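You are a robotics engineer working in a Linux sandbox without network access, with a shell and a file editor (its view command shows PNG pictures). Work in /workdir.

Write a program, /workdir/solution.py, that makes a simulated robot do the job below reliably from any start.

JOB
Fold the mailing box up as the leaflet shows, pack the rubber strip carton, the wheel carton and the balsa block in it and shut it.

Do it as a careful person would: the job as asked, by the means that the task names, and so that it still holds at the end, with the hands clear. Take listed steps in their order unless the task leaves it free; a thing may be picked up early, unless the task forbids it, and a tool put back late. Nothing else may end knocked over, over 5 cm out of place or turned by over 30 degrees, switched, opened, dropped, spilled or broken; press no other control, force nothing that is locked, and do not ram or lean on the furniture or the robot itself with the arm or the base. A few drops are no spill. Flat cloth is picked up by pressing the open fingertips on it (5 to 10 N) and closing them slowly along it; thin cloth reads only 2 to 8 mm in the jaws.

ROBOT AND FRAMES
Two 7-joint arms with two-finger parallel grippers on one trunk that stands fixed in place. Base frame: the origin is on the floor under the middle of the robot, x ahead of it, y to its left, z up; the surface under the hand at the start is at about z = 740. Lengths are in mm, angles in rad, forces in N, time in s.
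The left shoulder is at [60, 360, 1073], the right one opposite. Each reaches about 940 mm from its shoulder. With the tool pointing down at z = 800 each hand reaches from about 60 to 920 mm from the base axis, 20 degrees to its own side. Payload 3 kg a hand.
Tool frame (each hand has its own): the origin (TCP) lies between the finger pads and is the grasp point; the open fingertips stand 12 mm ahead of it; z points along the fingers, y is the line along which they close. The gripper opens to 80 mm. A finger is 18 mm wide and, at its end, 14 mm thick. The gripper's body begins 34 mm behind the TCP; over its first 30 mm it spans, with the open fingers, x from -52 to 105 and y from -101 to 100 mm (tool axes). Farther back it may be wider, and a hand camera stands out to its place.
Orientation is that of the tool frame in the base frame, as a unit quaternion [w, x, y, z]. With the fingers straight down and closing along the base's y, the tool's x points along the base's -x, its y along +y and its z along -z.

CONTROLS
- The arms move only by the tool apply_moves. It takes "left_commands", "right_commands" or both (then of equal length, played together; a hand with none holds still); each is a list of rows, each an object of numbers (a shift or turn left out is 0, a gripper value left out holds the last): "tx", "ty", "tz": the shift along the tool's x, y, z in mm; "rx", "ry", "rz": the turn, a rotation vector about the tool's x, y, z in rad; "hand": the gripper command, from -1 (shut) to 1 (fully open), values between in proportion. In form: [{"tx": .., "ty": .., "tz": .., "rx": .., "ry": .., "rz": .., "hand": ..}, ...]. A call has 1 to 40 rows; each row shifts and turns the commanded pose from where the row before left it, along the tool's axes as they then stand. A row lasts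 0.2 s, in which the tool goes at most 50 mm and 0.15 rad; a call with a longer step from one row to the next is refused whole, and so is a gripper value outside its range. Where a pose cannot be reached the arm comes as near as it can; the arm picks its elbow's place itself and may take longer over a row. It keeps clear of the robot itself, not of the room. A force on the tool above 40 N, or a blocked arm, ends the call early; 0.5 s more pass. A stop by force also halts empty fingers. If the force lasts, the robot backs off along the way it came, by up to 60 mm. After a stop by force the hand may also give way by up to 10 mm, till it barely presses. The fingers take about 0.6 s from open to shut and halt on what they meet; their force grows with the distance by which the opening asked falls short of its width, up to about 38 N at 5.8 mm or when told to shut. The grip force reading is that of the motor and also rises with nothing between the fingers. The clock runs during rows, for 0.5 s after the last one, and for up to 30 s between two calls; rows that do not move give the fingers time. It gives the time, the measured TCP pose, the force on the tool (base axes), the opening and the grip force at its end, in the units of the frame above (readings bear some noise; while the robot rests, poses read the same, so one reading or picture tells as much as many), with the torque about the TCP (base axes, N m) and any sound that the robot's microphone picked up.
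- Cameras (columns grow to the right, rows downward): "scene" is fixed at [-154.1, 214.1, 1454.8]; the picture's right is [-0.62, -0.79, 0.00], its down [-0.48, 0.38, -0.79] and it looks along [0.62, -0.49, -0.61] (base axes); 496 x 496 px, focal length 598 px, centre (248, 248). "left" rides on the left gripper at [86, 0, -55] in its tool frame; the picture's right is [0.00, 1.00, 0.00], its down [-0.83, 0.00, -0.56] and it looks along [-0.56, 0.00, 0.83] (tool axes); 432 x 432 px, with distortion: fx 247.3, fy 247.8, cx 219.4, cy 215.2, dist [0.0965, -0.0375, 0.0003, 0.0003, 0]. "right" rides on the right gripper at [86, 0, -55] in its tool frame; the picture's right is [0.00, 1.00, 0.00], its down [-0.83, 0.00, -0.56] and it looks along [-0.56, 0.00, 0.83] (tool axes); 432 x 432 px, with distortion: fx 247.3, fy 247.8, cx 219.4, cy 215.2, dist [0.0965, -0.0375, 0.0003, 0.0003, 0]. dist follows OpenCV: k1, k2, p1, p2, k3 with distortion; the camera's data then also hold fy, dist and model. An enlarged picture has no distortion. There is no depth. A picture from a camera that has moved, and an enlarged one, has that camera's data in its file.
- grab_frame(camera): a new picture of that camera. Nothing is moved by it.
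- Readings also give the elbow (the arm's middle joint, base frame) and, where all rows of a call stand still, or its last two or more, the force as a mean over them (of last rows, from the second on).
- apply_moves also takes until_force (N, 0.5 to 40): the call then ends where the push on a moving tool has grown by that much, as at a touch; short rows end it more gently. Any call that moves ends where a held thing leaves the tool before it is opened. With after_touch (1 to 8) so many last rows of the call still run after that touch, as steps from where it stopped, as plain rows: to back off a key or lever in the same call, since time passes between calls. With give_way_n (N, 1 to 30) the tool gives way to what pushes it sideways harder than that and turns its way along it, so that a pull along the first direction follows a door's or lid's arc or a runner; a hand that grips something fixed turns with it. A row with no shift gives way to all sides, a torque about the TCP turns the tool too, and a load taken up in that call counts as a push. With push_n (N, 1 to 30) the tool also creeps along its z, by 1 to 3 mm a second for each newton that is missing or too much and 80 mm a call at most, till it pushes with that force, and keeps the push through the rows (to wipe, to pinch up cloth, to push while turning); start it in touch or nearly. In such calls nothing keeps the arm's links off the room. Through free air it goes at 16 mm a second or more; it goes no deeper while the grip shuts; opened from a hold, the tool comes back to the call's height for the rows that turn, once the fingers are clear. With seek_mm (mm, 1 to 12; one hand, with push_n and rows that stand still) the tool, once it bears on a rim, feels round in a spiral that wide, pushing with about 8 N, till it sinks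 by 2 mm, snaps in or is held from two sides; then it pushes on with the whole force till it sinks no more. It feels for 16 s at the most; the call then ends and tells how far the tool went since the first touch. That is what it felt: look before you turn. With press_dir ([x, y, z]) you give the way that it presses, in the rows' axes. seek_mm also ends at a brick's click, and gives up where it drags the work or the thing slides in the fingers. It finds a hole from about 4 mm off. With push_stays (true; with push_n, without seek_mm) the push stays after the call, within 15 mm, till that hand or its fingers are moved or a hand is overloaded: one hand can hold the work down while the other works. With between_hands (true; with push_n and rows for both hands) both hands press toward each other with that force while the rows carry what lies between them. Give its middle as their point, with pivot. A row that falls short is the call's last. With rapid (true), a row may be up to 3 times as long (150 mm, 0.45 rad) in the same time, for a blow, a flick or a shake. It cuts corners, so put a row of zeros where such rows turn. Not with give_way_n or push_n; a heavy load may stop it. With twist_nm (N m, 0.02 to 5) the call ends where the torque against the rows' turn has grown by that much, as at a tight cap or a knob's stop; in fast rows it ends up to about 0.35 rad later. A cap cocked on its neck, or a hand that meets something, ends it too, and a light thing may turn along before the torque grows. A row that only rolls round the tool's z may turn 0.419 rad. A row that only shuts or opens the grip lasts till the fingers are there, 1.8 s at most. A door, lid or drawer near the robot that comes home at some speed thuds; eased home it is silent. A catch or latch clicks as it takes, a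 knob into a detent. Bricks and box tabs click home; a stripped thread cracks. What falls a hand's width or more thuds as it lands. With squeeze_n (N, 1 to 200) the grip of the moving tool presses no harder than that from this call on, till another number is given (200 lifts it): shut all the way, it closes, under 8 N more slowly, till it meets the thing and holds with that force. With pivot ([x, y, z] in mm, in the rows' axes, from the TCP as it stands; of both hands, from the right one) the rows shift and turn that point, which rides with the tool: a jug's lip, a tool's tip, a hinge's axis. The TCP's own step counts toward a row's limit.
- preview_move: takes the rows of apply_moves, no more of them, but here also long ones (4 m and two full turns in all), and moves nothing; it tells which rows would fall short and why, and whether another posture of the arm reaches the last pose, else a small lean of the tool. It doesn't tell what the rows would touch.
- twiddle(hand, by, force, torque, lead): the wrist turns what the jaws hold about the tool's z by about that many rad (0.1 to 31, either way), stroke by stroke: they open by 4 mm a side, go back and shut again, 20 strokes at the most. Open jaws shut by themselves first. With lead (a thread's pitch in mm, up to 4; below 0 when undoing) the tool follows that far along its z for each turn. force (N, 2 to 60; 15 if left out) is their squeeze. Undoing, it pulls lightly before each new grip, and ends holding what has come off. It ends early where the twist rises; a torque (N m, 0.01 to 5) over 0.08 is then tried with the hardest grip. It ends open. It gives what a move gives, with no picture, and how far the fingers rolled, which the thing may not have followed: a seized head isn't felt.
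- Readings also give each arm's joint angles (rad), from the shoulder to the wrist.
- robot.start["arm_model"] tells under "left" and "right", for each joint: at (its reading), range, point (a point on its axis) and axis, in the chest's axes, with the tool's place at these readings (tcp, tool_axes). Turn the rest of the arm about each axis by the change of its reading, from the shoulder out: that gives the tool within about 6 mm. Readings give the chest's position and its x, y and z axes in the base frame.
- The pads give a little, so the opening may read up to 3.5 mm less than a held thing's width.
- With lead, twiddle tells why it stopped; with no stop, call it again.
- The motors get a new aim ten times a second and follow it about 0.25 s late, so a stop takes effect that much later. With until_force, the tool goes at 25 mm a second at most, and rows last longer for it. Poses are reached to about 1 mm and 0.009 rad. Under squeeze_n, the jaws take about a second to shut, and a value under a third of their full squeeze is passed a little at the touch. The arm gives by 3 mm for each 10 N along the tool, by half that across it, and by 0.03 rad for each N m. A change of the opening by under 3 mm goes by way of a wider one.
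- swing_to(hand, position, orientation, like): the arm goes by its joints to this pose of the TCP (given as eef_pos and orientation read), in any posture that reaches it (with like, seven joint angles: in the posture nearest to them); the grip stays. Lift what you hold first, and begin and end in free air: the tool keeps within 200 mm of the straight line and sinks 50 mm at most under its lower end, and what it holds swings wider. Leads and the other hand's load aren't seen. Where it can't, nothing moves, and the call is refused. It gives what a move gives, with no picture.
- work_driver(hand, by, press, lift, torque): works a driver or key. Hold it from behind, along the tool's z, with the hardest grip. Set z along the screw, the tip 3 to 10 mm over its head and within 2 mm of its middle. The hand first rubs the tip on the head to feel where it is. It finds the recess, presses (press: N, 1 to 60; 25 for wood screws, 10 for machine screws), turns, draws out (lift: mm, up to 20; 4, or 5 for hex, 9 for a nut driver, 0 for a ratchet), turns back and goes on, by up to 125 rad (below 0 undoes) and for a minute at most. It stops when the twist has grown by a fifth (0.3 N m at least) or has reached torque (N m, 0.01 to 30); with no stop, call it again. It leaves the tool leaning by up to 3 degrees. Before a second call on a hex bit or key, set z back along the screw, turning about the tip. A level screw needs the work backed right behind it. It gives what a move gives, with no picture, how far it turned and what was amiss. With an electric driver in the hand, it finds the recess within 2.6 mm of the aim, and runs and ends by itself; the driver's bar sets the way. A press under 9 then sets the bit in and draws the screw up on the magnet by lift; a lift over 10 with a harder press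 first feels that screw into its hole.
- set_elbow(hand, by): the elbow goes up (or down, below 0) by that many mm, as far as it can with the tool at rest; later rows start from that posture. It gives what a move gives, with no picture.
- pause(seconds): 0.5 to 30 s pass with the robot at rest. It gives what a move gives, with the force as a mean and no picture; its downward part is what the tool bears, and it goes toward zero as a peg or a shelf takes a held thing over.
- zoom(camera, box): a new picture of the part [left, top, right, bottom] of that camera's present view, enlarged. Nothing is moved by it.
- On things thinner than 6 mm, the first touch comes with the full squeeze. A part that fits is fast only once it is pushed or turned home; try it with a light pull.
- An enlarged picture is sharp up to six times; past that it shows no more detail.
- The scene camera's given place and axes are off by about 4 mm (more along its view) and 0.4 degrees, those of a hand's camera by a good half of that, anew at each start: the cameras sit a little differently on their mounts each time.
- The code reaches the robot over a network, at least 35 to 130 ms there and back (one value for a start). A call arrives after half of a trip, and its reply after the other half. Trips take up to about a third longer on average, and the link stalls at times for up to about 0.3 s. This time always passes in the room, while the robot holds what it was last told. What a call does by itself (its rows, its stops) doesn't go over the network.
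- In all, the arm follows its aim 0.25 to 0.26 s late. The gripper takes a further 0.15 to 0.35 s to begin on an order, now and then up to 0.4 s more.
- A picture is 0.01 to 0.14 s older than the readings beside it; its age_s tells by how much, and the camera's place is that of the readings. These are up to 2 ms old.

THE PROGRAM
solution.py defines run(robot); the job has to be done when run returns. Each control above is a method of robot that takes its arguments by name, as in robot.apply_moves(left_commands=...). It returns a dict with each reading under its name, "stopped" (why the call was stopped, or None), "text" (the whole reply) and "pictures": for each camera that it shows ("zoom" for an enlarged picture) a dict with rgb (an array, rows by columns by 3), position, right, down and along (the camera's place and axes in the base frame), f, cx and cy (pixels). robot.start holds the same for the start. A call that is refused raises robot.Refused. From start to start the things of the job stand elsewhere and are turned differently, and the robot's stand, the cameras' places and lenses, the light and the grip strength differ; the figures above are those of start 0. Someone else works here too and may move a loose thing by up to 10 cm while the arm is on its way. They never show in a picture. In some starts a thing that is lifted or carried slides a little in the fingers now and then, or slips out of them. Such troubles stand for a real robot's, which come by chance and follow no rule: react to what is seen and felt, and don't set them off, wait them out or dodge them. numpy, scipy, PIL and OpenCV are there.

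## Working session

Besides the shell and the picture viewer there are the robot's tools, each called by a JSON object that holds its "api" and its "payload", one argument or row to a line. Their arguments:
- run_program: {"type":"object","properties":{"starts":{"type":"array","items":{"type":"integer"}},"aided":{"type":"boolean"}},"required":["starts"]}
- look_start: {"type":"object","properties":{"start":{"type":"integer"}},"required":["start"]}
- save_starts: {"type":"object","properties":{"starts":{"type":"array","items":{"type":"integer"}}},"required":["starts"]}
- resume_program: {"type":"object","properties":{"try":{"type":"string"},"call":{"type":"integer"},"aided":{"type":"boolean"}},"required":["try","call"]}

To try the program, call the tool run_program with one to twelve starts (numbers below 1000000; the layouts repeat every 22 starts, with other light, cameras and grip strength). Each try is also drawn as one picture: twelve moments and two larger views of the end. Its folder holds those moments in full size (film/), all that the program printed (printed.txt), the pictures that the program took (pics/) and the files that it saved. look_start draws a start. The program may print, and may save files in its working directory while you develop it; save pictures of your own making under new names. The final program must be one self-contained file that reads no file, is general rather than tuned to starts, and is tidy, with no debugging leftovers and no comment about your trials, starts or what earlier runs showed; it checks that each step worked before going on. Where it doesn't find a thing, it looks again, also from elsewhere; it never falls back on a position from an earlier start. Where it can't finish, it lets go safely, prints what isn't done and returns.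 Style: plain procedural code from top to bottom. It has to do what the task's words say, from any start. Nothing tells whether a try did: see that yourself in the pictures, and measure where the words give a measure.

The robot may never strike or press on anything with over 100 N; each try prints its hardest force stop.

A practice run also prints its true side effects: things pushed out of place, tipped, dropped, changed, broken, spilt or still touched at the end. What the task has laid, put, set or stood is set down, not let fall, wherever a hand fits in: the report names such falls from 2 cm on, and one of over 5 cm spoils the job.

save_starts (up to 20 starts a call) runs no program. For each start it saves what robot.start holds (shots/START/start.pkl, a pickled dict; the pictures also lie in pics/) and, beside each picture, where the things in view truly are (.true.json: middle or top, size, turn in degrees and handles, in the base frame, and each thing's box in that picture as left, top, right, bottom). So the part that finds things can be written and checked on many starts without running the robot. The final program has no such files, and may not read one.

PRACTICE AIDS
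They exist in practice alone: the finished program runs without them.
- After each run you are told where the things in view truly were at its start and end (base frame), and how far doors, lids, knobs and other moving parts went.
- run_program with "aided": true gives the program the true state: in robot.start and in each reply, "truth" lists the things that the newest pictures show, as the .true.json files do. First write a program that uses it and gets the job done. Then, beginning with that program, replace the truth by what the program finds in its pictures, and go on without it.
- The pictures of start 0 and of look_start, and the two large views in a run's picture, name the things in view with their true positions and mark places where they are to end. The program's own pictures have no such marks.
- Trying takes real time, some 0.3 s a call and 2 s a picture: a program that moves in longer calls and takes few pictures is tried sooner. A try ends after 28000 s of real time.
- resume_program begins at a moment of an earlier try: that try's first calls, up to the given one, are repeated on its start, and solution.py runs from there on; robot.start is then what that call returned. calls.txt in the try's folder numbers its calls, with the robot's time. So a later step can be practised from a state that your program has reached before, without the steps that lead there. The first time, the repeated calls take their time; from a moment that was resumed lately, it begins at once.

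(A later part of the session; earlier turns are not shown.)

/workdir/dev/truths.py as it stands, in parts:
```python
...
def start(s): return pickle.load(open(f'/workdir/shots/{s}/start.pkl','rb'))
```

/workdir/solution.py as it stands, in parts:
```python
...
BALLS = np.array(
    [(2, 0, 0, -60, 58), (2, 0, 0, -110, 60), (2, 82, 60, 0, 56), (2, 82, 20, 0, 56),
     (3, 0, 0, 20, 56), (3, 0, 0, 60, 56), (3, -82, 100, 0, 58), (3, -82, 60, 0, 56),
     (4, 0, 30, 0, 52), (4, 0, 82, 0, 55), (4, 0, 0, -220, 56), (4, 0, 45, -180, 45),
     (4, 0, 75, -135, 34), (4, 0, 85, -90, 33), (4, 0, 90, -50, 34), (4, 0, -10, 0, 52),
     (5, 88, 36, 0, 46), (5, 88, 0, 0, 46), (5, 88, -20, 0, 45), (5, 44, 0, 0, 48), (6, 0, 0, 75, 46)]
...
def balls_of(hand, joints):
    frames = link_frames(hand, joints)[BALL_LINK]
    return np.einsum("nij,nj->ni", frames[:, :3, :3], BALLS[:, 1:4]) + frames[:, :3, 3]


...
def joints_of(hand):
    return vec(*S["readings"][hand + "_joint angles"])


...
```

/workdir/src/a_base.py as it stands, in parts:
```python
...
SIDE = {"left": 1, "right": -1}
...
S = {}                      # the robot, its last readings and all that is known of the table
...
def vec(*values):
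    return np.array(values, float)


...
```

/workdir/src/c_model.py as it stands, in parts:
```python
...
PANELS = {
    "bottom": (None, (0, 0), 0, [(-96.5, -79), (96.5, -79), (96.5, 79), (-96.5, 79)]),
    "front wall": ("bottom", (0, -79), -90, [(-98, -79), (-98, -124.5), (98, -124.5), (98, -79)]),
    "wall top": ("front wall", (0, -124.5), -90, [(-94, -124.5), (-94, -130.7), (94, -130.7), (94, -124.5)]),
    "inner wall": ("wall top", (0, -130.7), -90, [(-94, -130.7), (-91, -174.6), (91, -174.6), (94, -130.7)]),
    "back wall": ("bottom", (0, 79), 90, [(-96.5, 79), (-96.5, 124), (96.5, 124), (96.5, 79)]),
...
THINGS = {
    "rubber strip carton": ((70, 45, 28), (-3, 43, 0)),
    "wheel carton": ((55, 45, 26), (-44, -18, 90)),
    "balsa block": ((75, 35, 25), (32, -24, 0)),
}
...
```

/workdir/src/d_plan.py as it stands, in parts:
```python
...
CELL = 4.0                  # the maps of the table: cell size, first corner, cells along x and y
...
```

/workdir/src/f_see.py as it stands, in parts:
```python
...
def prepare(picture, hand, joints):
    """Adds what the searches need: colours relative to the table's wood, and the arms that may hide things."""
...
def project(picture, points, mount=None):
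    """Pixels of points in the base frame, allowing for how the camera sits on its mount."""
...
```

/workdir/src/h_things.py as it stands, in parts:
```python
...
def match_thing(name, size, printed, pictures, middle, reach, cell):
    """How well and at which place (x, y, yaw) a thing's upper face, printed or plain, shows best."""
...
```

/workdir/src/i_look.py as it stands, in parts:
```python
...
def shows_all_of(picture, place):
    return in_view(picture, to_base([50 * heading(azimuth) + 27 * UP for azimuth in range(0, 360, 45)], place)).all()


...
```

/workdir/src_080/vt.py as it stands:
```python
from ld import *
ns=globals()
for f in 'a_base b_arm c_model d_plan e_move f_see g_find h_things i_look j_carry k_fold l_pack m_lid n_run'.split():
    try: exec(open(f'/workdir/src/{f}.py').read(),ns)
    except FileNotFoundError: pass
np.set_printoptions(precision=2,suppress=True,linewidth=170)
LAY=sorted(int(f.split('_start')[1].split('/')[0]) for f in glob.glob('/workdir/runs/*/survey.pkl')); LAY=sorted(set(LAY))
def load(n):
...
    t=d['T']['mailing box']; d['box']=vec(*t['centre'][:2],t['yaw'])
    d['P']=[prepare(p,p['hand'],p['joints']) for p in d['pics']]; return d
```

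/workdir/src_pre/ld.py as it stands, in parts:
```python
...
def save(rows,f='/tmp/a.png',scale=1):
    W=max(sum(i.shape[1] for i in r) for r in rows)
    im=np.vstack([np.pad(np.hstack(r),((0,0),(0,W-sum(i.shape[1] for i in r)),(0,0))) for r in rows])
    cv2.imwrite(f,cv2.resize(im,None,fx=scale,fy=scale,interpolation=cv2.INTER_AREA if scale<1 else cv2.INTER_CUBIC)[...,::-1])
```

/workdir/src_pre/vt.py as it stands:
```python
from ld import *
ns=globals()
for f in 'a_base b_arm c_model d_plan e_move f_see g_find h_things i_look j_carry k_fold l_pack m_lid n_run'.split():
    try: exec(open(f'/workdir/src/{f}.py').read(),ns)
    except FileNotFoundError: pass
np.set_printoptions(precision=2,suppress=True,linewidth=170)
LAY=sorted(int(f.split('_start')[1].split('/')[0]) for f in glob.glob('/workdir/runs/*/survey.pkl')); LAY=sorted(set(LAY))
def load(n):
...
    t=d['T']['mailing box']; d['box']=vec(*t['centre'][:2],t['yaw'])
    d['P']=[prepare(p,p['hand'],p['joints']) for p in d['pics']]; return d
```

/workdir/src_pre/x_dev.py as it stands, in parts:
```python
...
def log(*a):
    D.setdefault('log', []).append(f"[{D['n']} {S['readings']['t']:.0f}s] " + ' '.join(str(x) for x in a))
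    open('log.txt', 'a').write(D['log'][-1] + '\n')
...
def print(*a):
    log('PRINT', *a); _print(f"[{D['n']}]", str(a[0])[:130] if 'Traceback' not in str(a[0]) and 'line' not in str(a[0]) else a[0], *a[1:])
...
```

View /workdir/runs/081_start105/film.png

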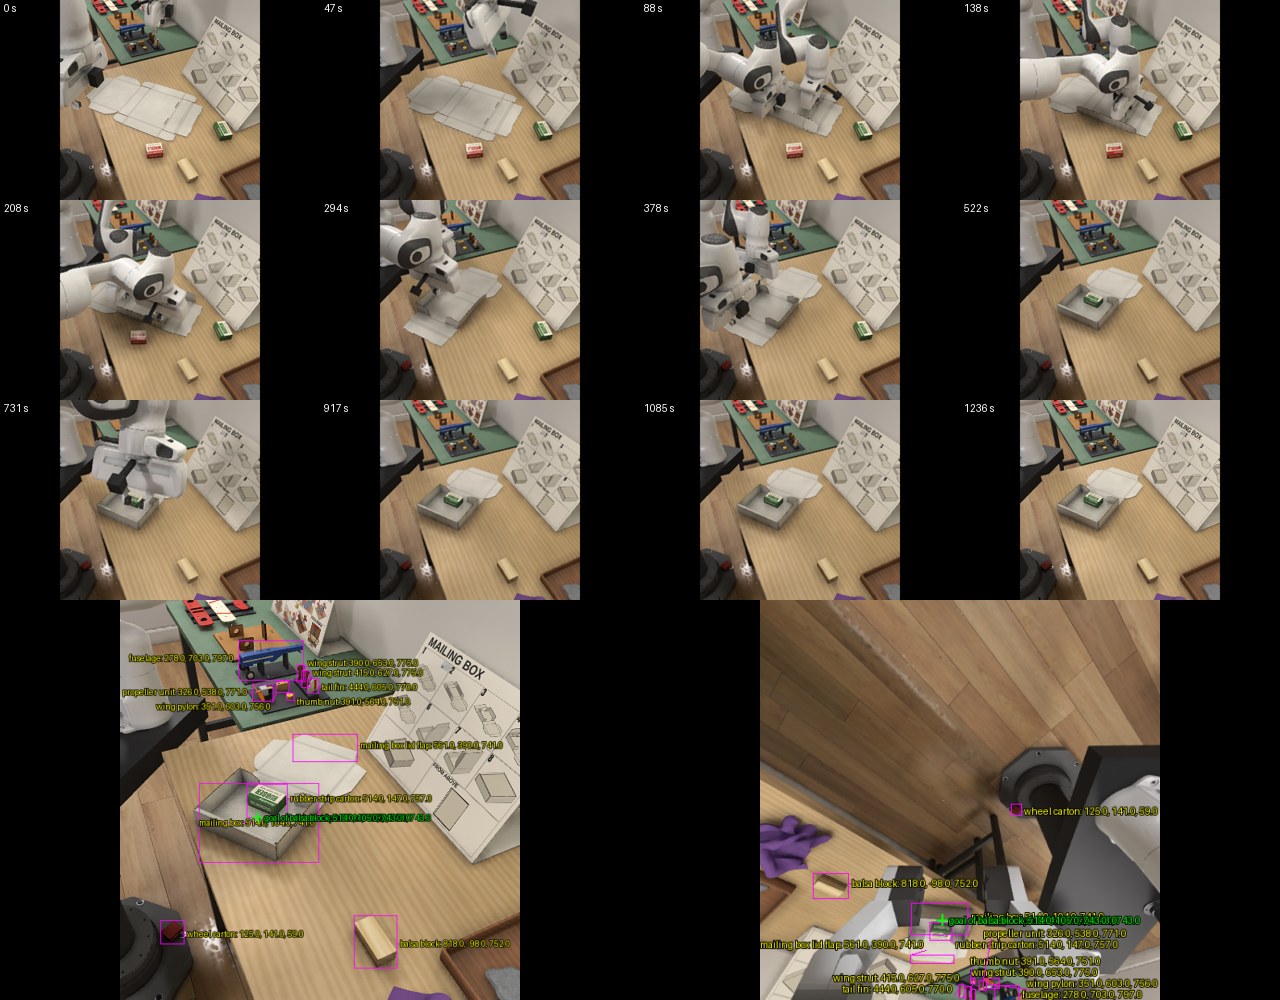

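```bash
cd /workdir/runs/081_start105; ls; ls pics | tr '\n' ' '; wc -l calls.txt; sed -n '270,350p' calls.txt | cut -c1-170
```

```text
calls.txt
film
film.png
pics
printed.txt
solution.py
000_left.json 000_left.png 000_right.json 000_right.png 000_scene.json 000_scene.png 008_left.json 008_left.png 009_right.json 009_right.png 013_left.json 013_left.png 015_left.json 015_left.png 021_right.json 021_right.png 024_right.json 024_right.png 027_right.json 027_right.png 033_right.json 033_right.png 034_left.json 034_left.png 069_left.json 069_left.png 076_left.json 076_left.png 077_right.json 077_right.png 113_left.json 113_left.png 117_right.json 117_right.png 118_left.json 118_left.png 136_left.json 136_left.png 138_left.json 138_left.png 149_right.json 149_right.png 154_right.json 154_right.png 155_left.json 155_left.png 173_left.json 173_left.png 177_left.json 177_left.png 178_right.json 178_right.png 196_left.json 196_left.png 200_left.json 200_left.png 201_right.json 201_right.png 218_left.json 218_left.png 221_right.json 221_right.png 222_left.json 222_left.png 266_left.json 266_left.png 273_left.json 273_left.png 284_left.json 284_left.png 294_left.json 294_left.png 299_right.json 299_right.png 301_right.json 301_right.png 304_left.json 304_left.png 308_right.json 308_right.png 310_right.json 310_right.png 313_left.json 313_left.png 315_left.json 315_left.png 318_left.json 318_left.png 322_right.json 322_right.png 324_right.json 324_right.png 326_right.json 326_right.png 329_right.json 329_right.png 333_left.json 333_left.png 335_left.json 335_left.png 338_left.json 338_left.png 340_left.json 340_left.png 343_right.json 343_right.png 345_right.json 345_right.png 348_right.json 348_right.png 352_left.json 352_left.png 354_left.json 354_left.png 356_left.json 356_left.png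 360_right.json 360_right.png 362_right.json 362_right.png 365_right.json 365_right.png 368_right.json 368_right.png 373_left.json 373_left.png 375_left.json 375_left.png 378_left.json 378_left.png 381_left.json 381_left.png 384_right.json 384_right.png 386_right.json 386_right.png 388_right.json 388_right.png 392_left.json 392_left.png 394_left.json 394_left.png 398_right.json 398_right.png 402_left.json 402_left.png 405_left.json 405_left.png 409_right.json 409_right.png 412_right.json 412_right.png 414_right.json 414_right.png 418_left.json 418_left.png 420_left.json 420_left.png 422_left.json 422_left.png 425_right.json 425_right.png 427_right.json 427_right.png 429_right.json 429_right.png 434_left.json 434_left.png 438_right.json 438_right.png 441_left.json 441_left.png 443_left.json 443_left.png 445_left.json 445_left.png 449_right.json 449_right.png 451_right.json 451_right.png 453_right.json 453_right.png 456_left.json 456_left.png 458_left.json 458_left.png 460_left.json 460_left.png 464_right.json 464_right.png 466_right.json 466_right.png 469_right.json 469_right.png 473_left.json 473_left.png 476_right.json 476_right.png 480_left.json 480_left.png 482_left.json 482_left.png 484_left.json 484_left.png 488_right.json 488_right.png 490_right.json 490_right.png 492_right.json 492_right.png 498_left.json 498_left.png 503_right.json 503_right.png 450 calls.txt
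270 533.0 s grab_frame
271 539.2 s swing_to
272 543.1 s swing_to
273 543.2 s grab_frame
274 547.1 s swing_to
275 547.2 s grab_frame
276 552.0 s swing_to
277 552.1 s grab_frame
278 557.4 s swing_to
279 561.6 s swing_to
280 563.2 s swing_to
281 563.2 s grab_frame
282 566.0 s swing_to
283 566.0 s grab_frame
284 576.4 s swing_to
285 576.5 s grab_frame
286 583.9 s swing_to
287 584.0 s grab_frame
288 591.0 s swing_to
289 593.4 s swing_to
290 598.8 s swing_to
291 598.8 s grab_frame
292 605.6 s swing_to
293 605.7 s grab_frame
294 615.4 s swing_to
295 615.5 s grab_frame
296 624.6 s swing_to
297 624.7 s grab_frame
298 629.0 s swing_to
299 634.1 s swing_to
300 634.1 s grab_frame
301 643.9 s swing_to
302 644.0 s grab_frame
303 650.4 s swing_to
304 650.5 s grab_frame
305 659.6 s swing_to
306 664.6 s swing_to
307 665.6 s swing_to
308 665.6 s grab_frame
309 672.7 s swing_to
310 672.7 s grab_frame
311 683.6 s swing_to
312 683.6 s grab_frame
313 692.2 s swing_to
314 696.3 s swing_to
315 696.4 s grab_frame
316 701.1 s swing_to
317 701.1 s grab_frame
318 711.9 s swing_to
319 715.0 s swing_to
320 715.0 s grab_frame
321 721.9 s swing_to
322 724.8 s swing_to
323 724.9 s grab_frame
324 731.5 s swing_to
325 735.4 s swing_to
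326 740.8 s swing_to
327 741.1 s grab_frame
328 750.4 s swing_to
329 750.4 s grab_frame
330 760.5 s swing_to
331 763.3 s swing_to
332 763.3 s grab_frame
333 775.0 s swing_to
334 775.0 s grab_frame
335 779.5 s swing_to
336 784.6 s swing_to
337 784.7 s grab_frame
338 797.5 s swing_to
339 797.6 s grab_frame
340 808.1 s swing_to
341 808.2 s grab_frame
342 816.4 s swing_to
343 819.8 s swing_to
344 819.9 s grab_frame
345 827.8 s swing_to
346 827.9 s grab_frame
347 838.5 s swing_to
348 840.2 s swing_to
349 844.6 s swing_to
350 844.6 s grab_frame
```

```bash
cd /workdir/runs/081_start105; ls film; awk '$4=="grab_frame"' calls.txt | head -32 | tr '\n' ';'; python3 - <<'E'
from PIL import Image, ImageDraw
fs='069_left 113_left 136_left 138_left 149_right 154_right'.split()
im=Image.new('RGB',(432*3,432*2))
for i,f in enumerate(fs):
    a=Image.open(f'pics/{f}.png').convert('RGB'); ImageDraw.Draw(a).text((4,4),f,fill=(255,0,0)); im.paste(a,(432*(i%3),432*(i//3)))
im.save('/tmp/a.png')
E
```

```text
00_0s.png
01_47s.png
02_88s.png
03_138s.png
04_208s.png
05_294s.png
06_378s.png
07_522s.png
08_731s.png
09_917s.png
10_1085s.png
11_1236s.png
7 9.7 s grab_frame;8 9.8 s grab_frame;11 16.3 s grab_frame;13 18.8 s grab_frame;17 27.4 s grab_frame;19 34.2 s grab_frame;21 47.2 s grab_frame;25 63.7 s grab_frame;26 63.8 s grab_frame;55 113.8 s grab_frame;60 123.7 s grab_frame;61 123.8 s grab_frame;92 175.0 s grab_frame;95 185.2 s grab_frame;96 185.2 s grab_frame;111 222.3 s grab_frame;113 226.1 s grab_frame;123 245.4 s grab_frame;127 252.5 s grab_frame;128 252.6 s grab_frame;144 286.3 s grab_frame;147 293.7 s grab_frame;148 293.7 s grab_frame;165 328.4 s grab_frame;168 334.9 s grab_frame;169 335.0 s grab_frame;185 368.3 s grab_frame;188 376.4 s grab_frame;189 376.4 s grab_frame;229 444.3 s grab_frame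;236 455.6 s grab_frame;246 470.4 s grab_frame;
```

View /tmp/a.png

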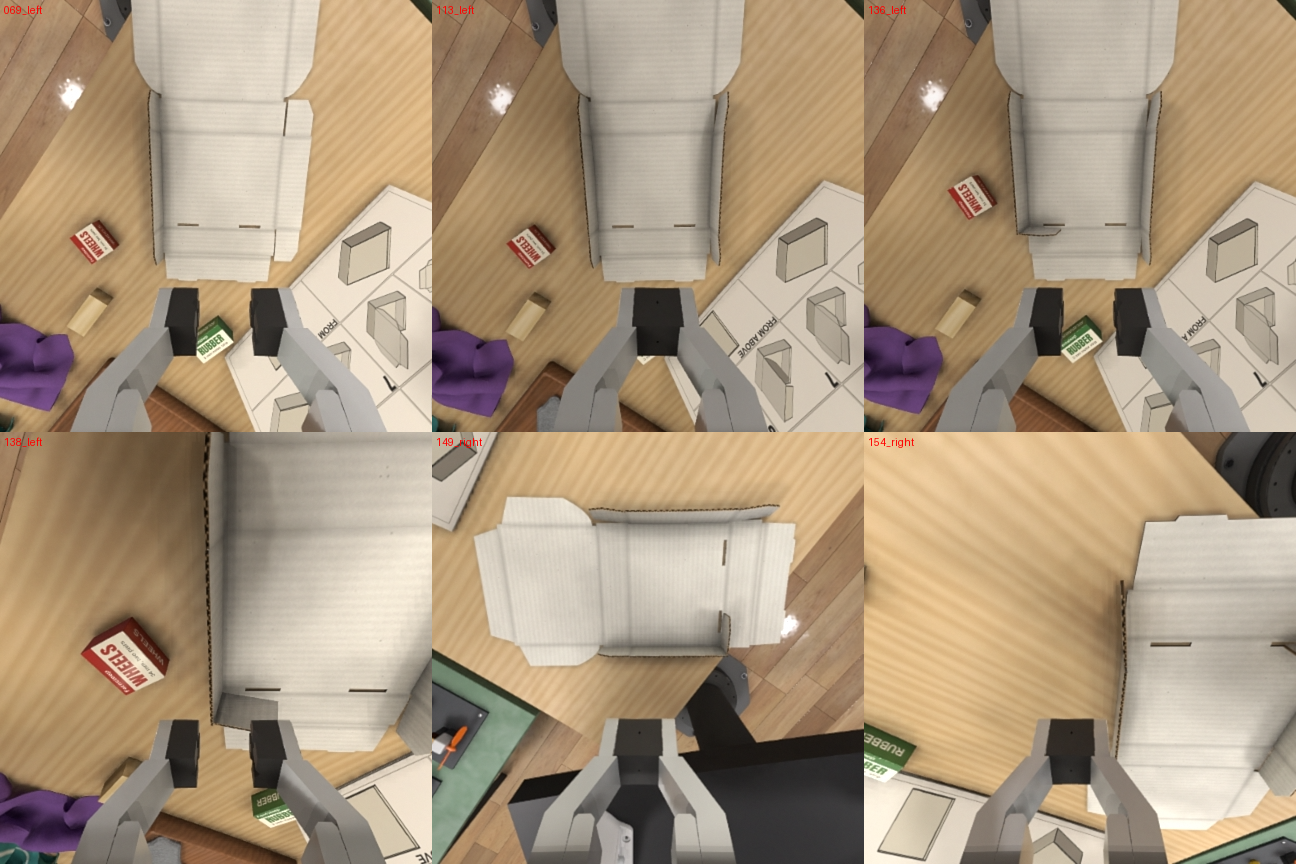

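```bash
cd /workdir; cat src/vp.py; cat runs/081_start105/pics/136_left.json; echo; cat runs/081_start105/pics/000_scene.json; echo; for s in 106 110; do echo == $s; sed -n '20,62p' runs/081_start$s/calls.txt | awk '{printf "%s:%s:%s ", $1,$2,substr($4,1,5)}'; echo; done; ls runs | tail -30 | tr '\n' ' '; ls shots | tr '\n' ' '
```

```text
import sys; sys.path.insert(0,'/workdir/src')
exec(open('/workdir/src/vt.py').read())
TN={'left wing':'left lid wing','right wing':'right lid wing','flap':'lid flap'}
def pics(run): return {p['n']:p for p in pickle.load(open(glob.glob(f'/workdir/runs/{run}')[0]+'/pics.pkl','rb'))}
def setup(p,true_box=False,true_angles=False):
    S.update(mounts=p['mounts'],angles=dict(p['angles']),things=dict(p['things']),box=None if p['box'] is None else p['box'].copy(),packed=[],tried=[],barred=[],sizes={},bumps=[],faces=dict.fromkeys(THINGS,1))
    t=p['T'].get('mailing box')
    if true_box: S['box']=vec(*t['centre'][:2],t['yaw'])
    if true_angles:
        for k in PANELS:
            q=p['T'].get('mailing box '+TN.get(k,k))
            if q: S['angles'][k]=q['now']
    return prepare(p,p['hand'],p['joints'])
def overlay(p,P,k=2,edges=True):
    im=cv2.resize(p['rgb'],None,fx=k,fy=k,interpolation=cv2.INTER_CUBIC)
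    if edges and S['box'] is not None:
        E=box_edges(); E=E[unhidden(P,E[:,0])]
        for e,q in zip(E,project(P,to_base(E[:,0]))): cv2.circle(im,tuple(np.round((q+.5)*k*16-8).astype(int)),int(1.2*16),(255,0,0) if e[2].any() else (0,0,255),-1,cv2.LINE_AA,4)
    cv2.putText(im,f"{p['n']} {p['hand']}",(5,20),0,0.7,(0,120,0),2); return im[:int(300*k)]
def state(run,k,n):
    st=pickle.load(open(f'/workdir/runs/{run}/state{k:02d}.pkl','rb')); S.update({'bumps':[],'faces':dict.fromkeys(THINGS,1),**st['S']},tried=[],barred=[]); p=pics(run)[n]; S['readings']={}
    for h in SIDE:
        F=link_frames(h,p['joints'][h])[7]; x,y,z,w=Rotation.from_matrix(F[:3,:3]).as_quat()
        S['readings'].update({h+'_joint angles':p['joints'][h],h+'_eef_pos':F[:3,3],h+'_orientation':[w,x,y,z]})
if __name__=='__main__' and len(sys.argv)>2:
    A=pics(sys.argv[1]); ims=[]
    for n in sys.argv[2:]:
        p=A[int(n)]; ims.append(overlay(p,setup(p,True),1.5))
    save([ims[i:i+2] for i in range(0,len(ims),2)])
{"position": [571.4, 157.7, 1159.7], "right": [0.1241, 0.9923, 0.0045], "down": [0.9655, -0.1218, 0.23], "along": [0.2287, -0.0241, -0.9732], "f": 247.3, "cx": 219.4, "cy": 215.2, "fy": 247.8, "dist": [0.0965, -0.0375, 0.0003, 0.0003, 0], "model": "radial", "age_s": 0.021}
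{"position": [884.6, -537.9, 1456.2], "right": [0.9407, 0.3392, 0.0], "down": [0.2285, -0.6337, -0.7391], "along": [-0.2507, 0.6953, -0.6736], "f": 609.4, "cx": 248.0, "cy": 248.0, "age_s": 0.044}
== 106
20:37.4:grab_ 21:49.8:swing 22:51.6:swing 23:55.1:swing 24:55.2:grab_ 25:55.4:grab_ 26:57.0:apply 27:58.5:apply 28:59.9:apply 29:61.0:apply 30:62.6:apply 31:63.6:apply 32:64.8:apply 33:65.8:apply 34:67.1:apply 35:67.2:previ 36:68.7:apply 37:68.8:previ 38:70.2:apply 39:72.7:swing 40:75.7:swing 41:75.8:grab_ 42:80.1:swing 43:82.0:swing 44:82.1:grab_ 45:82.2:grab_ 46:83.8:apply 47:85.7:apply 48:86.7:apply 49:88.3:apply 50:89.3:apply 51:90.6:apply 52:91.6:apply 53:92.6:apply 54:93.5:apply 55:93.6:previ 56:95.1:apply 57:95.3:previ 58:96.7:apply 59:98.9:swing 60:103.0:swing 61:105.0:swing 62:105.1:grab_ 
== 110
20:36.6:grab_ 21:47.9:swing 22:52.6:swing 23:52.6:grab_ 24:52.8:grab_ 25:54.4:apply 26:56.0:apply 27:57.1:apply 28:58.7:apply 29:59.7:apply 30:60.8:apply 31:61.8:apply 32:62.8:apply 33:63.6:apply 34:63.7:previ 35:65.1:apply 36:65.1:previ 37:66.5:apply 38:69.5:swing 39:72.4:swing 40:72.5:grab_ 41:76.8:swing 42:79.5:swing 43:79.5:grab_ 44:79.6:grab_ 45:81.2:apply 46:82.5:apply 47:83.9:apply 48:84.8:apply 49:85.8:apply 50:86.5:apply 51:88.1:apply 52:89.1:apply 53:90.3:apply 54:91.2:apply 55:92.2:apply 56:94.0:apply 57:95.5:apply 58:96.7:apply 59:97.7:apply 60:98.8:apply 61:99.8:apply 62:100.7:apply 
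079_start50 079_start52 079_start55 079_start56 079_start60 079_start61 080_start63 080_start67 080_start68 080_start69 080_start70 080_start71 080_start73 080_start75 080_start77 080_start78 080_start79 080_start80 081_start100 081_start101 081_start102 081_start103 081_start104 081_start105 081_start106 081_start107 081_start108 081_start109 081_start110 081_start111 0 1 10 11 12 13 14 15 16 17 18 19 2 20 21 22 23 24 25 26 27 28 29 3 30 31 32 33 34 35 36 37 38 39 4 40 41 42 43 44 45 46 47 48 49 5 50 51 52 53 54 55 56 57 58 59 6 60 61 7 8 9 
```

```bash
cd /workdir/src; cat vt.py; cat > /tmp/tscene.py <<'E'
import sys; sys.path.insert(0,'/workdir/src')
exec(open('/workdir/src/vp.py').read().split("if __name__")[0])
import json
_iv=in_view
def in_view(picture, points):
    if picture['hand']=='scene': picture=dict(picture)
    pixels = project(picture, points)
    shown = (pixels.min(-1) > 3) & (pixels.max(-1) < 492)
    rays = points - picture["position"]; length = np.linalg.norm(rays, axis=-1)
    for ball in picture["arms"]:
        centre = ball[:3] - picture["position"]; along = rays @ centre / length
        shown &= (centre @ centre - along ** 2 > ball[3] ** 2) | (along < 0) | (along > length + ball[3])
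    return shown
for s in range(int(sys.argv[1]),int(sys.argv[2])):
    st=pickle.load(open(f'/workdir/shots/{s}/start.pkl','rb'))
    T={t['name']:t for t in (lambda j: j if isinstance(j,list) else j['things'])(json.load(open(glob.glob(f'/workdir/shots/{s}/**/*scene*.true.json',recursive=True)[0])))}
    p=dict(st['pictures']['scene']); p.update(fy=p['f'],dist=[0]*5)
    b=T.get('mailing box')
    if not b: print(s,'no box'); continue
    S.update(mounts={'scene':np.zeros(6)},angles=dict.fromkeys(PANELS,0.),box=vec(*b['centre'][:2],b['yaw']),faces=dict.fromkeys(THINGS,1),sizes={})
    P=prepare(p,'scene',{h:vec(*st[h+'_joint angles']) for h in SIDE}); out=[]
    for n in THINGS:
        if n not in T: out.append('   hidden   '); continue
        t=vec(*T[n]['centre'][:2],T[n]['yaw'])
        sc,pl=match_thing(n,THINGS[n][0],n!='balsa block',[P],t,170,CELL)
        out.append(f"{'V' if shows_all_of(P,t) else '-'} {sc:.2f} {np.linalg.norm(pl[:2]-t[:2]) if pl is not None else -1:4.0f}")
    print(s,*out,sep=' | ')
E
export OMP_NUM_THREADS=1; timeout 500 python3 /tmp/tscene.py 0 30
```

```text
from ld import *
ns=globals()
for f in 'a_base b_arm c_model d_plan e_move f_see g_find h_things i_look j_carry k_fold l_pack m_lid n_run'.split():
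    try: exec(open(f'/workdir/src/{f}.py').read(),ns)
    except FileNotFoundError: pass
np.set_printoptions(precision=2,suppress=True,linewidth=170)
LAY=sorted(int(f.split('_start')[1].split('/')[0]) for f in glob.glob('/workdir/runs/*/survey.pkl')); LAY=sorted(set(LAY))
def load(n):
    d=read_survey(n); S.update(mounts={h:np.zeros(6) for h in SIDE},angles={k:0.0 for k in PANELS},things={},box=None,packed=[],tried=[],barred=[],sizes={},bumps=[],faces=dict.fromkeys(THINGS,1),failures=0)
    t=d['T']['mailing box']; d['box']=vec(*t['centre'][:2],t['yaw'])
    d['P']=[prepare(p,p['hand'],p['joints']) for p in d['pics']]; return d
0 | V 0.33   28 | V 0.50   10 | V 0.80    6
1 | V 0.59    6 | V 0.61    6 | V 0.65    6
2 | - 0.57    8 | - 0.00  187 | - 0.07  123
3 | - 0.00  178 | - 0.21    3 | V 0.73    6
4 | - 0.00   39 | - 0.31   90 | - 0.07  105
5 | - 0.00   62 | V 0.45   14 | V 0.43   14
6 | V 0.53    6 | V 0.52    6 | V 0.81    6
7 | V 0.45   14 | V 0.55   12 | V 0.56   12
8 | V 0.49    8 | V 0.64    8 | V 0.47    8
9 | V 0.63   10 | V 0.52   10 | V 0.64   10
10 | V 0.53    3 | V 0.51    3 | V 0.68    6
11 | V 0.31    6 | V 0.43    6 | V 0.13    6
12 | V 0.57    6 | V 0.61   10 | V 0.49    6
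13 | V 0.71    6 | V 0.45    6 | V 0.80    6
14 | V 0.51   17 | V 0.50   12 | V 0.62   14
15 | V 0.64    6 | V 0.50    6 | V 0.76    3
16 | V 0.64   10 | V 0.41   10 | V 0.69   10
17 | V 0.20   14 | V 0.55   10 | V 0.74   10
18 | V 0.53    6 | V 0.64    6 | V 0.77    6
19 | V 0.50   15 | V 0.54   15 | V 0.77   15
20 | V 0.59   12 | V 0.49   12 | V 0.72   12
21 | - 0.01   57 | V 0.50    3 | V 0.49    6
22 | V 0.40   10 | V 0.65   10 | V 0.77   10
23 | V 0.67    8 | V 0.49    8 | V 0.63    8
24 | - 0.03   89 | V 0.31   14 | V 0.67   10
25 | V 0.55    6 | - 0.00  138 | V 0.43    6
26 | V 0.59    3 | V 0.44    6 | V 0.77    3
27 | - 0.00   33 | V 0.46    6 | V 0.64    8
28 | V 0.45   21 | V 0.50   17 | V 0.81   19
29 | V 0.56   10 | V 0.58   10 | V 0.55   10
```

```bash
cd /workdir/src; cp /workdir/solution.py /workdir/solution_081.py; cp -r /workdir/src /workdir/src_081; cat >> x_dev.py <<'E'
_move = move
def move(hand, poses, *a, **k):
    try: return _move(hand, poses, *a, **k)
    except RuntimeError as e:
        if 'limit' in str(e):
            B = {h: balls_of(h, joints_of(h)) for h in SIDE}; d = np.linalg.norm(B['left'][:, None] - B['right'], axis=-1) - BALLS[:, 4, None] - BALLS[:, 4]
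            log('GAP', [(int(i), int(j), round(d[i, j])) for i, j in zip(*np.unravel_index(np.argsort(d.ravel())[:4], d.shape))], 'J', [list(map(float, joints_of(h))) for h in SIDE], 'T', [S['readings'][h + '_ft_torque'] for h in SIDE])
        raise
E
./mkd "D['stop']=2"
```

```text
(no output)
```

{"api": "run_program", "payload": {
  "starts": [106,110],
  "aided": true
}}

```text
start 106: the program ran to its end; ended at 106 s after 55 calls; force stops 0; side effects: none; picture: runs/082_start106/film.png
truly, at the start (base frame, mm): mailing box middle [481.0, -321.0, 741.0], turned -12.0 degrees; rubber strip carton middle [644.0, -500.0, 754.0], turned 96.0 degrees; mailing box inside top [481.0, -320.0, 743.0], turned -12.0 degrees; wheel carton middle [350.0, -563.0, 753.0], turned -170.0 degrees; balsa block middle [570.0, -578.0, 752.0], turned 75.0 degrees; mailing box inner wall middle [448.0, -471.0, 741.0], turned to 0.0 degrees (shut 90.0, open 0.0); mailing box wall top middle [454.0, -446.0, 741.0], turned to -0.0 degrees (shut 90.0, open 0.0); mailing box lid flap middle [543.0, -38.0, 741.0], turned to 0.0 degrees (shut 90.0, open 0.0); mailing box left lid wing middle [418.0, -101.0, 741.0], turned to 0.0 degrees (shut 90.0, open 0.0); mailing box lid middle [524.0, -128.0, 741.0], turned to 0.0 degrees (shut 90.0, open 0.0); mailing box front wall middle [459.0, -421.0, 741.0], turned to -0.0 degrees (shut 90.0, open 0.0); mailing box left front ear middle [342.0, -398.0, 741.0], turned to -0.0 degrees (shut 90.0, open 0.0); mailing box back wall middle [503.0, -222.0, 741.0], turned to -0.0 degrees (shut 90.0, open 0.0); mailing box left back ear middle [387.0, -197.0, 741.0], turned to 0.0 degrees (shut 90.0, open 0.0); mailing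 box right front ear middle [575.0, -449.0, 741.0], turned to -0.0 degrees (shut 90.0, open 0.0); mailing box right lid wing middle [631.0, -148.0, 741.0], turned to 0.0 degrees (shut 90.0, open 0.0)
truly, at the end (base frame, mm): mailing box middle [483.0, -322.0, 742.0], turned -13.0 degrees; rubber strip carton middle [644.0, -500.0, 754.0], turned 96.0 degrees; mailing box inside top [484.0, -321.0, 743.0], turned -13.0 degrees; wheel carton middle [350.0, -563.0, 753.0], turned -170.0 degrees; balsa block middle [570.0, -578.0, 752.0], turned 75.0 degrees; mailing box inner wall middle [448.0, -471.0, 742.0], turned to -0.0 degrees (shut 90.0, open 0.0); polishing cloth middle [443.0, -761.0, 754.0], its own corners [[331.0, -688.0, 755.0], [358.0, -775.0, 741.0], [557.0, -782.0, 741.0], [502.0, -673.0, 741.0]], 38% lying open; mailing box wall top middle [454.0, -447.0, 742.0], turned to -0.0 degrees (shut 90.0, open 0.0); mailing box left front ear middle [361.0, -400.0, 764.0], turned to -5.2 degrees (shut 90.0, open 0.0); mailing box front wall middle [460.0, -421.0, 742.0], turned to 0.0 degrees (shut 90.0, open 0.0); mailing box right front ear middle [575.0, -451.0, 742.0], turned to 0.0 degrees (shut 90.0, open 0.0)
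truly, parts that move: mailing box inner wall turns from 90 (shut) to 0 (open) degrees: 0 at the start, 0 to 0 on the way, -0 at the end; mailing box wall top turns from 90 (shut) to 0 (open) degrees: -0 at the start, -0 to -0 on the way, -0 at the end; mailing box lid flap turns from 90 (shut) to 0 (open) degrees: 0 at the start, 0 to 0 on the way, 0 at the end; mailing box left lid wing turns from 90 (shut) to 0 (open) degrees: 0 at the start, 0 to 0 on the way, 0 at the end; mailing box lid turns from 90 (shut) to 0 (open) degrees: 0 at the start, 0 to 0 on the way, 0 at the end; mailing box front wall turns from 90 (shut) to 0 (open) degrees: -0 at the start, -0 to -0 on the way, 0 at the end; mailing box left front ear turns from 90 (shut) to 0 (open) degrees: -0 at the start, -17.2 to -0 on the way, -5.2 at the end; mailing box back wall turns from 90 (shut) to 0 (open) degrees: -0 at the start, -0 to -0 on the way, -0 at the end
[55] Not done: fold up the right side, fold in the left front ear, fold in the right front ear, fold in the left back ear, fold in the 
t 105.8 LS84 LF-5 LB-5

start 110: the program ran to its end; ended at 200 s after 124 calls; force stops 3, the hardest at 40 N; side effects: none; picture: runs/082_start110/film.png
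truly, at the start (base frame, mm): mailing box middle [507.0, -232.0, 741.0], turned -5.0 degrees; rubber strip carton middle [337.0, -560.0, 754.0], turned -128.0 degrees; mailing box inside top [507.0, -230.0, 743.0], turned -5.0 degrees; wheel carton middle [457.0, -584.0, 753.0], turned -27.0 degrees; balsa block middle [475.0, -472.0, 752.0], turned -179.0 degrees; mailing box back wall middle [516.0, -131.0, 741.0], turned to -0.0 degrees (shut 90.0, open 0.0); mailing box lid middle [524.0, -35.0, 741.0], turned to 0.0 degrees (shut 90.0, open 0.0); mailing box left back ear middle [397.0, -121.0, 741.0], turned to 0.0 degrees (shut 90.0, open 0.0); mailing box left lid wing middle [416.0, -22.0, 741.0], turned to 0.0 degrees (shut 90.0, open 0.0); mailing box lid flap middle [533.0, 57.0, 741.0], turned to 0.0 degrees (shut 90.0, open 0.0); mailing box left side middle [388.0, -221.0, 741.0], turned to 0.0 degrees (shut 90.0, open 0.0); mailing box right lid wing middle [633.0, -41.0, 741.0], turned to 0.0 degrees (shut 90.0, open 0.0); mailing box right back ear middle [634.0, -142.0, 741.0], turned to 0.0 degrees (shut 90.0, open 0.0); polishing cloth middle [393.0, -761.0, 754.0], its own corners [[282.0, -688.0, 755.0], [308.0, -775.0, 741.0], [508.0, -782.0, 741.0], [452.0, -673.0, 741.0]], 38% lying open; mailing box inner wall middle [493.0, -385.0, 741.0], turned to 0.0 degrees (shut 90.0, open 0.0); mailing box right side middle [626.0, -243.0, 741.0], turned to 0.0 degrees (shut 90.0, open 0.0)
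truly, at the end (base frame, mm): mailing box middle [524.0, -235.0, 741.0], turned -8.0 degrees; rubber strip carton middle [337.0, -560.0, 754.0], turned -128.0 degrees; mailing box inside top [524.0, -233.0, 743.0], turned -8.0 degrees; wheel carton middle [457.0, -584.0, 753.0], turned -27.0 degrees; balsa block middle [475.0, -472.0, 752.0], turned -179.0 degrees; polishing cloth middle [393.0, -761.0, 754.0], its own corners [[282.0, -688.0, 755.0], [308.0, -775.0, 741.0], [508.0, -782.0, 741.0], [452.0, -673.0, 741.0]], 38% lying open; mailing box inner wall middle [502.0, -387.0, 742.0], turned to -0.0 degrees (shut 90.0, open 0.0); fuselage middle [643.0, 350.0, 797.0], turned -90.0 degrees
truly, parts that move: mailing box back wall turns from 90 (shut) to 0 (open) degrees: -0 at the start, -0 to 0.1 on the way, 0 at the end; mailing box lid turns from 90 (shut) to 0 (open) degrees: 0 at the start, -0.1 to 0 on the way, -0 at the end; mailing box left back ear turns from 90 (shut) to 0 (open) degrees: 0 at the start, -23.6 to 0.1 on the way, -9.8 at the end; mailing box left lid wing turns from 90 (shut) to 0 (open) degrees: 0 at the start, 0 to 0 on the way, 0 at the end; mailing box lid flap turns from 90 (shut) to 0 (open) degrees: 0 at the start, 0 to 0 on the way, 0 at the end; mailing box left side turns from 90 (shut) to 0 (open) degrees: 0 at the start, 0 to 144.5 on the way, 85.7 at the end; mailing box right lid wing turns from 90 (shut) to 0 (open) degrees: 0 at the start, 0 to 0 on the way, 0 at the end; mailing box right back ear turns from 90 (shut) to 0 (open) degrees: 0 at the start, 0 to 0.1 on the way, 0.1 at the end
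[41] fold up the left side: the left hand did not get through: stopped in row 3 (right hand): the force on the tool passed its limit at
[62] fold up the left side: the left hand did not get through: stopped in row 4 (right hand): the force on the tool passed its limit at
[85] fold up the left side: the left hand did not get through: stopped in row 3 (right hand): the force on the tool passed its limit at
[124] Not done: fold up the right side, fold in the left front ear, fold in the right front ear, fold in the left back ear, fold in the 
t 199.7 LS86 LF-10 LB-10
```

```bash
cd /workdir; for s in 106 110; do echo == $s; grep -A16 "===== 1" runs/082_start$s/log.txt | cut -c1-220;  grep "GAP\|STOP\|go " runs/082_start$s/log.txt | tail -8 | cut -c1-330; done
```

```text
== 106
[20 36s] ===== 1 fold up the left side
[20 36s] go l90@62 r-90@12,-52
[25 52s] fit 0.9 (105, 117) moved [-0.4  1.1  0.2] box off [ 0.1 -1.1] yaw 0.1 z 0 tilt 0
[26 54s]    . r tips [ 13.8 -52.5   4.9] F [ 0.1  0.3 -0.1] w 43.9 | other F [-0.4  1.5 -1.2] |  | box off [ 0.1 -1.1] yaw 0.1 z 0 tilt 0
[27 55s]    . r tips [ 11.2 -53.    3.3] F [ 0.5 -0.2  0.7] w 43.9 | other F [-0.1  1.3 -0.2] |  | box off [ 0.1 -1.1] yaw 0.1 z 0 tilt 0
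[28 57s]    . r tips [ 10.7 -52.1   2.7] F [-0.6  0.4 14.6] w 44.1 | other F [-0.   0.2 -0.2] |  | box off [ 0.1 -1.1] yaw 0.1 z 0 tilt 0
[29 58s]    . r tips [ 10.7 -52.1   2.7] F [-1.4 -0.1 17.5] w 44.1 | other F [ 0.4 -0.1 -0.1] |  | box off [ 0.1 -1.1] yaw 0.1 z 0 tilt 0
[30 59s]    . l tips [-167.6   63.4    1.2] F [-1.3  0.3 -0.1] w 0.0 | other F [-0.8 -0.8 18.5] |  | box off [ 0.1 -1.1] yaw 0.1 z 0 tilt 0
[31 60s]    . l tips [-164.5   62.9    1.7] F [ 0.4 -0.4 -0.1] w 0.0 | other F [-1.  -0.  17.4] |  | box off [ 0.1 -1.1] yaw 0.1 z 0 tilt 0
[32 61s]    . l tips [-158.2   61.6    0.6] F [ 0.1 -0.3 -0.2] w 0.0 | other F [-1.1  0.2 18.7] |  | box off [ 0.1 -1.1] yaw 0.1 z 0 tilt 0
[33 62s]    . l tips [-154.    61.2    1.9] F [-2.3  1.6  1.6] w 0.0 | other F [-0.4 -1.2 17.5] |  | box off [ 0.1 -1.1] yaw 0.1 z 0 tilt 0
[34 63s]    . l tips [-153.3   61.3    2. ] F [-7.1  1.5  1.9] w 0.0 | other F [-0.5  0.1 17. ] |  | box off [ 0.1 -1.1] yaw 0.1 z 0 tilt 0
[35 65s]    . l tips [-146.9   62.2   16.7] F [-8.2  3.5 -2.5] w 0.0 | other F [ 4.6 -3.1 15.7] | LS20 | box off [ 3.5 -2.5] yaw -0.9 z 0 tilt 0
[36 67s]    . l tips [-156.3   61.6   21.1] F [0.9 0.4 0.6] w 0.0 | other F [ 4.3 -2.5 17.5] | LS10 | box off [ 3.5 -2.5] yaw -0.9 z 0 tilt 0
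[37 68s]    . l tips [-167.8   62.2    4.8] F [ 0.4 -0.6 -0.4] w 0.0 | other F [ 4.9 -2.1 17. ] | LS10 | box off [ 3.5 -2.5] yaw -0.9 z 0 tilt 0
[38 69s]    . l tips [-164.9   62.     2.5] F [ 0.4 -0.   1. ] w 0.0 | other F [ 4.1 -2.4 16.2] | LS10 | box off [ 3.5 -2.5] yaw -0.9 z 0 tilt 0
[39 70s]    . l tips [-158.9   62.7    0.5] F [ 0.4 -0.2  0.9] w 0.0 | other F [ 5.  -3.1 17.6] | LS10 | box off [ 3.5 -2.5] yaw -0.9 z 0 tilt 0
[8 10s] go l90@-70,211 r-
[11 17s] go l0@0,210 r-
[13 20s] go r-90@0,-70 l-
[16 26s] go r-180@0,-230 l-
[18 28s] go r90@523,-545 l-
[20 36s] go l90@62 r-90@12,-52
[50 93s] go l0@0,45 r-
[53 99s] go l- r-
== 110
[20 35s] ===== 1 fold up the left side
[20 35s] go l90@62 r-90@12,-52
[24 49s] fit 0.95 (108, 114) moved [-0.4  1.4  0.1] box off [ 0.2 -1. ] yaw 0.2 z 0 tilt 0
[25 51s]    . r tips [ 11.9 -53.    6.4] F [ 0.5 -0.3 -0.1] w 44.2 | other F [ 0.7  0.1 -0.1] |  | box off [ 0.2 -1. ] yaw 0.2 z 0 tilt 0
[26 53s]    . r tips [ 12.1 -51.5   2.9] F [-0.8  0.4  3.1] w 44.2 | other F [ 0.1  0.8 -0.1] |  | box off [ 0.2 -1. ] yaw 0.2 z 0 tilt 0
[27 54s]    . r tips [ 12.4 -51.1   2.7] F [-3.5 -2.2 17. ] w 44.2 | other F [0.9 0.4 0.7] |  | box off [ 0.2 -1. ] yaw 0.2 z 0 tilt 0
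[28 56s]    . l tips [-169.    62.8    3.8] F [ 0.1  0.2 -0.1] w 0.0 | other F [-3.4 -0.1 17.2] |  | box off [ 0.2 -1. ] yaw 0.2 z 0 tilt 0
[29 57s]    . l tips [-164.2   62.6    2.3] F [ 0.9 -0.7  0.6] w 0.0 | other F [-3.5 -2.1 19.3] |  | box off [ 0.2 -1. ] yaw 0.2 z 0 tilt 0
[30 58s]    . l tips [-158.    62.8    1.6] F [0.4 0.6 0.2] w 0.0 | other F [-3.2 -2.2 18.4] |  | box off [ 0.2 -1. ] yaw 0.2 z 0 tilt 0
[31 59s]    . l tips [-154.4   62.1    1.5] F [-1.1  0.9  1.2] w 0.0 | other F [-2.7 -2.7 18.4] |  | box off [ 0.2 -1. ] yaw 0.2 z 0 tilt 0
[32 60s]    . l tips [-153.2   62.1    1.4] F [-6.6  5.3  4. ] w 0.0 | other F [-1.7 -2.  16.8] |  | box off [ 1.2 -0.9] yaw 0.2 z 0 tilt 0
[33 62s]    . l tips [-142.2   62.2   18.1] F [ 0.7 -0.7  0.4] w 0.0 | other F [ 4.2 -1.4 15.3] |  | box off [ 5.3 -1.6] yaw -0.8 z 0 tilt 0
[34 62s]    . l tips [-166.5   62.1   21.7] F [ 0.4 -0.4  0.9] w 0.0 | other F [ 4.2 -0.5 14.2] |  | box off [ 5.3 -1.6] yaw -0.8 z 0 tilt 0
[35 64s]    . l tips [-167.3   62.5    4.1] F [-0.2 -0.  -0.1] w 0.0 | other F [ 2.6 -2.5 16.3] |  | box off [ 5.3 -1.6] yaw -0.8 z 0 tilt 0
[36 65s]    . l tips [-163.8   62.1    2.2] F [ 0.  -0.3  0.6] w 0.0 | other F [ 3.4 -2.2 16.1] |  | box off [ 5.3 -1.6] yaw -0.8 z 0 tilt 0
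[37 66s]    . l tips [-157.    62.7    1.5] F [ 0.7 -0.3 -0.4] w 0.0 | other F [ 3.1 -1.1 15.5] |  | box off [ 5.3 -1.6] yaw -0.8 z 0 tilt 0
[38 67s]    . l tips [-153.9   62.8    0.8] F [ 0.2 -0.3  0.4] w 0.0 | other F [ 3.4 -1.  16.3] |  | box off [ 5.3 -1.6] yaw -0.8 z 0 tilt 0
[66 101s] go r-90@0,45 l-
[69 108s] go l-90@62 r-90@58,-58
[85 130s] STOP apply_moves stopped in row 3 (right hand): the force on the tool passed its limit at 40 N (the readings are from after the
[85 130s] GAP [(17, 9, 74), (18, 9, 77), (16, 9, 77), (22, 32, 79)] J [[0.061, 1.166, 1.03, 1.869, -1.271, 0.97, -3.115], [-0.829, 0.833, 0.85, 2.203, -1.148, 0.654, -0.567]] T [[-0.02, 0.03, 0.0], [-0.02, -0.03, 0.0]]
[89 133s] go r0@0,45 l-
[92 140s] go l0@62 r-90@58,-58
[120 188s] go l-90@0,45 r-
[123 195s] go l- r-
```

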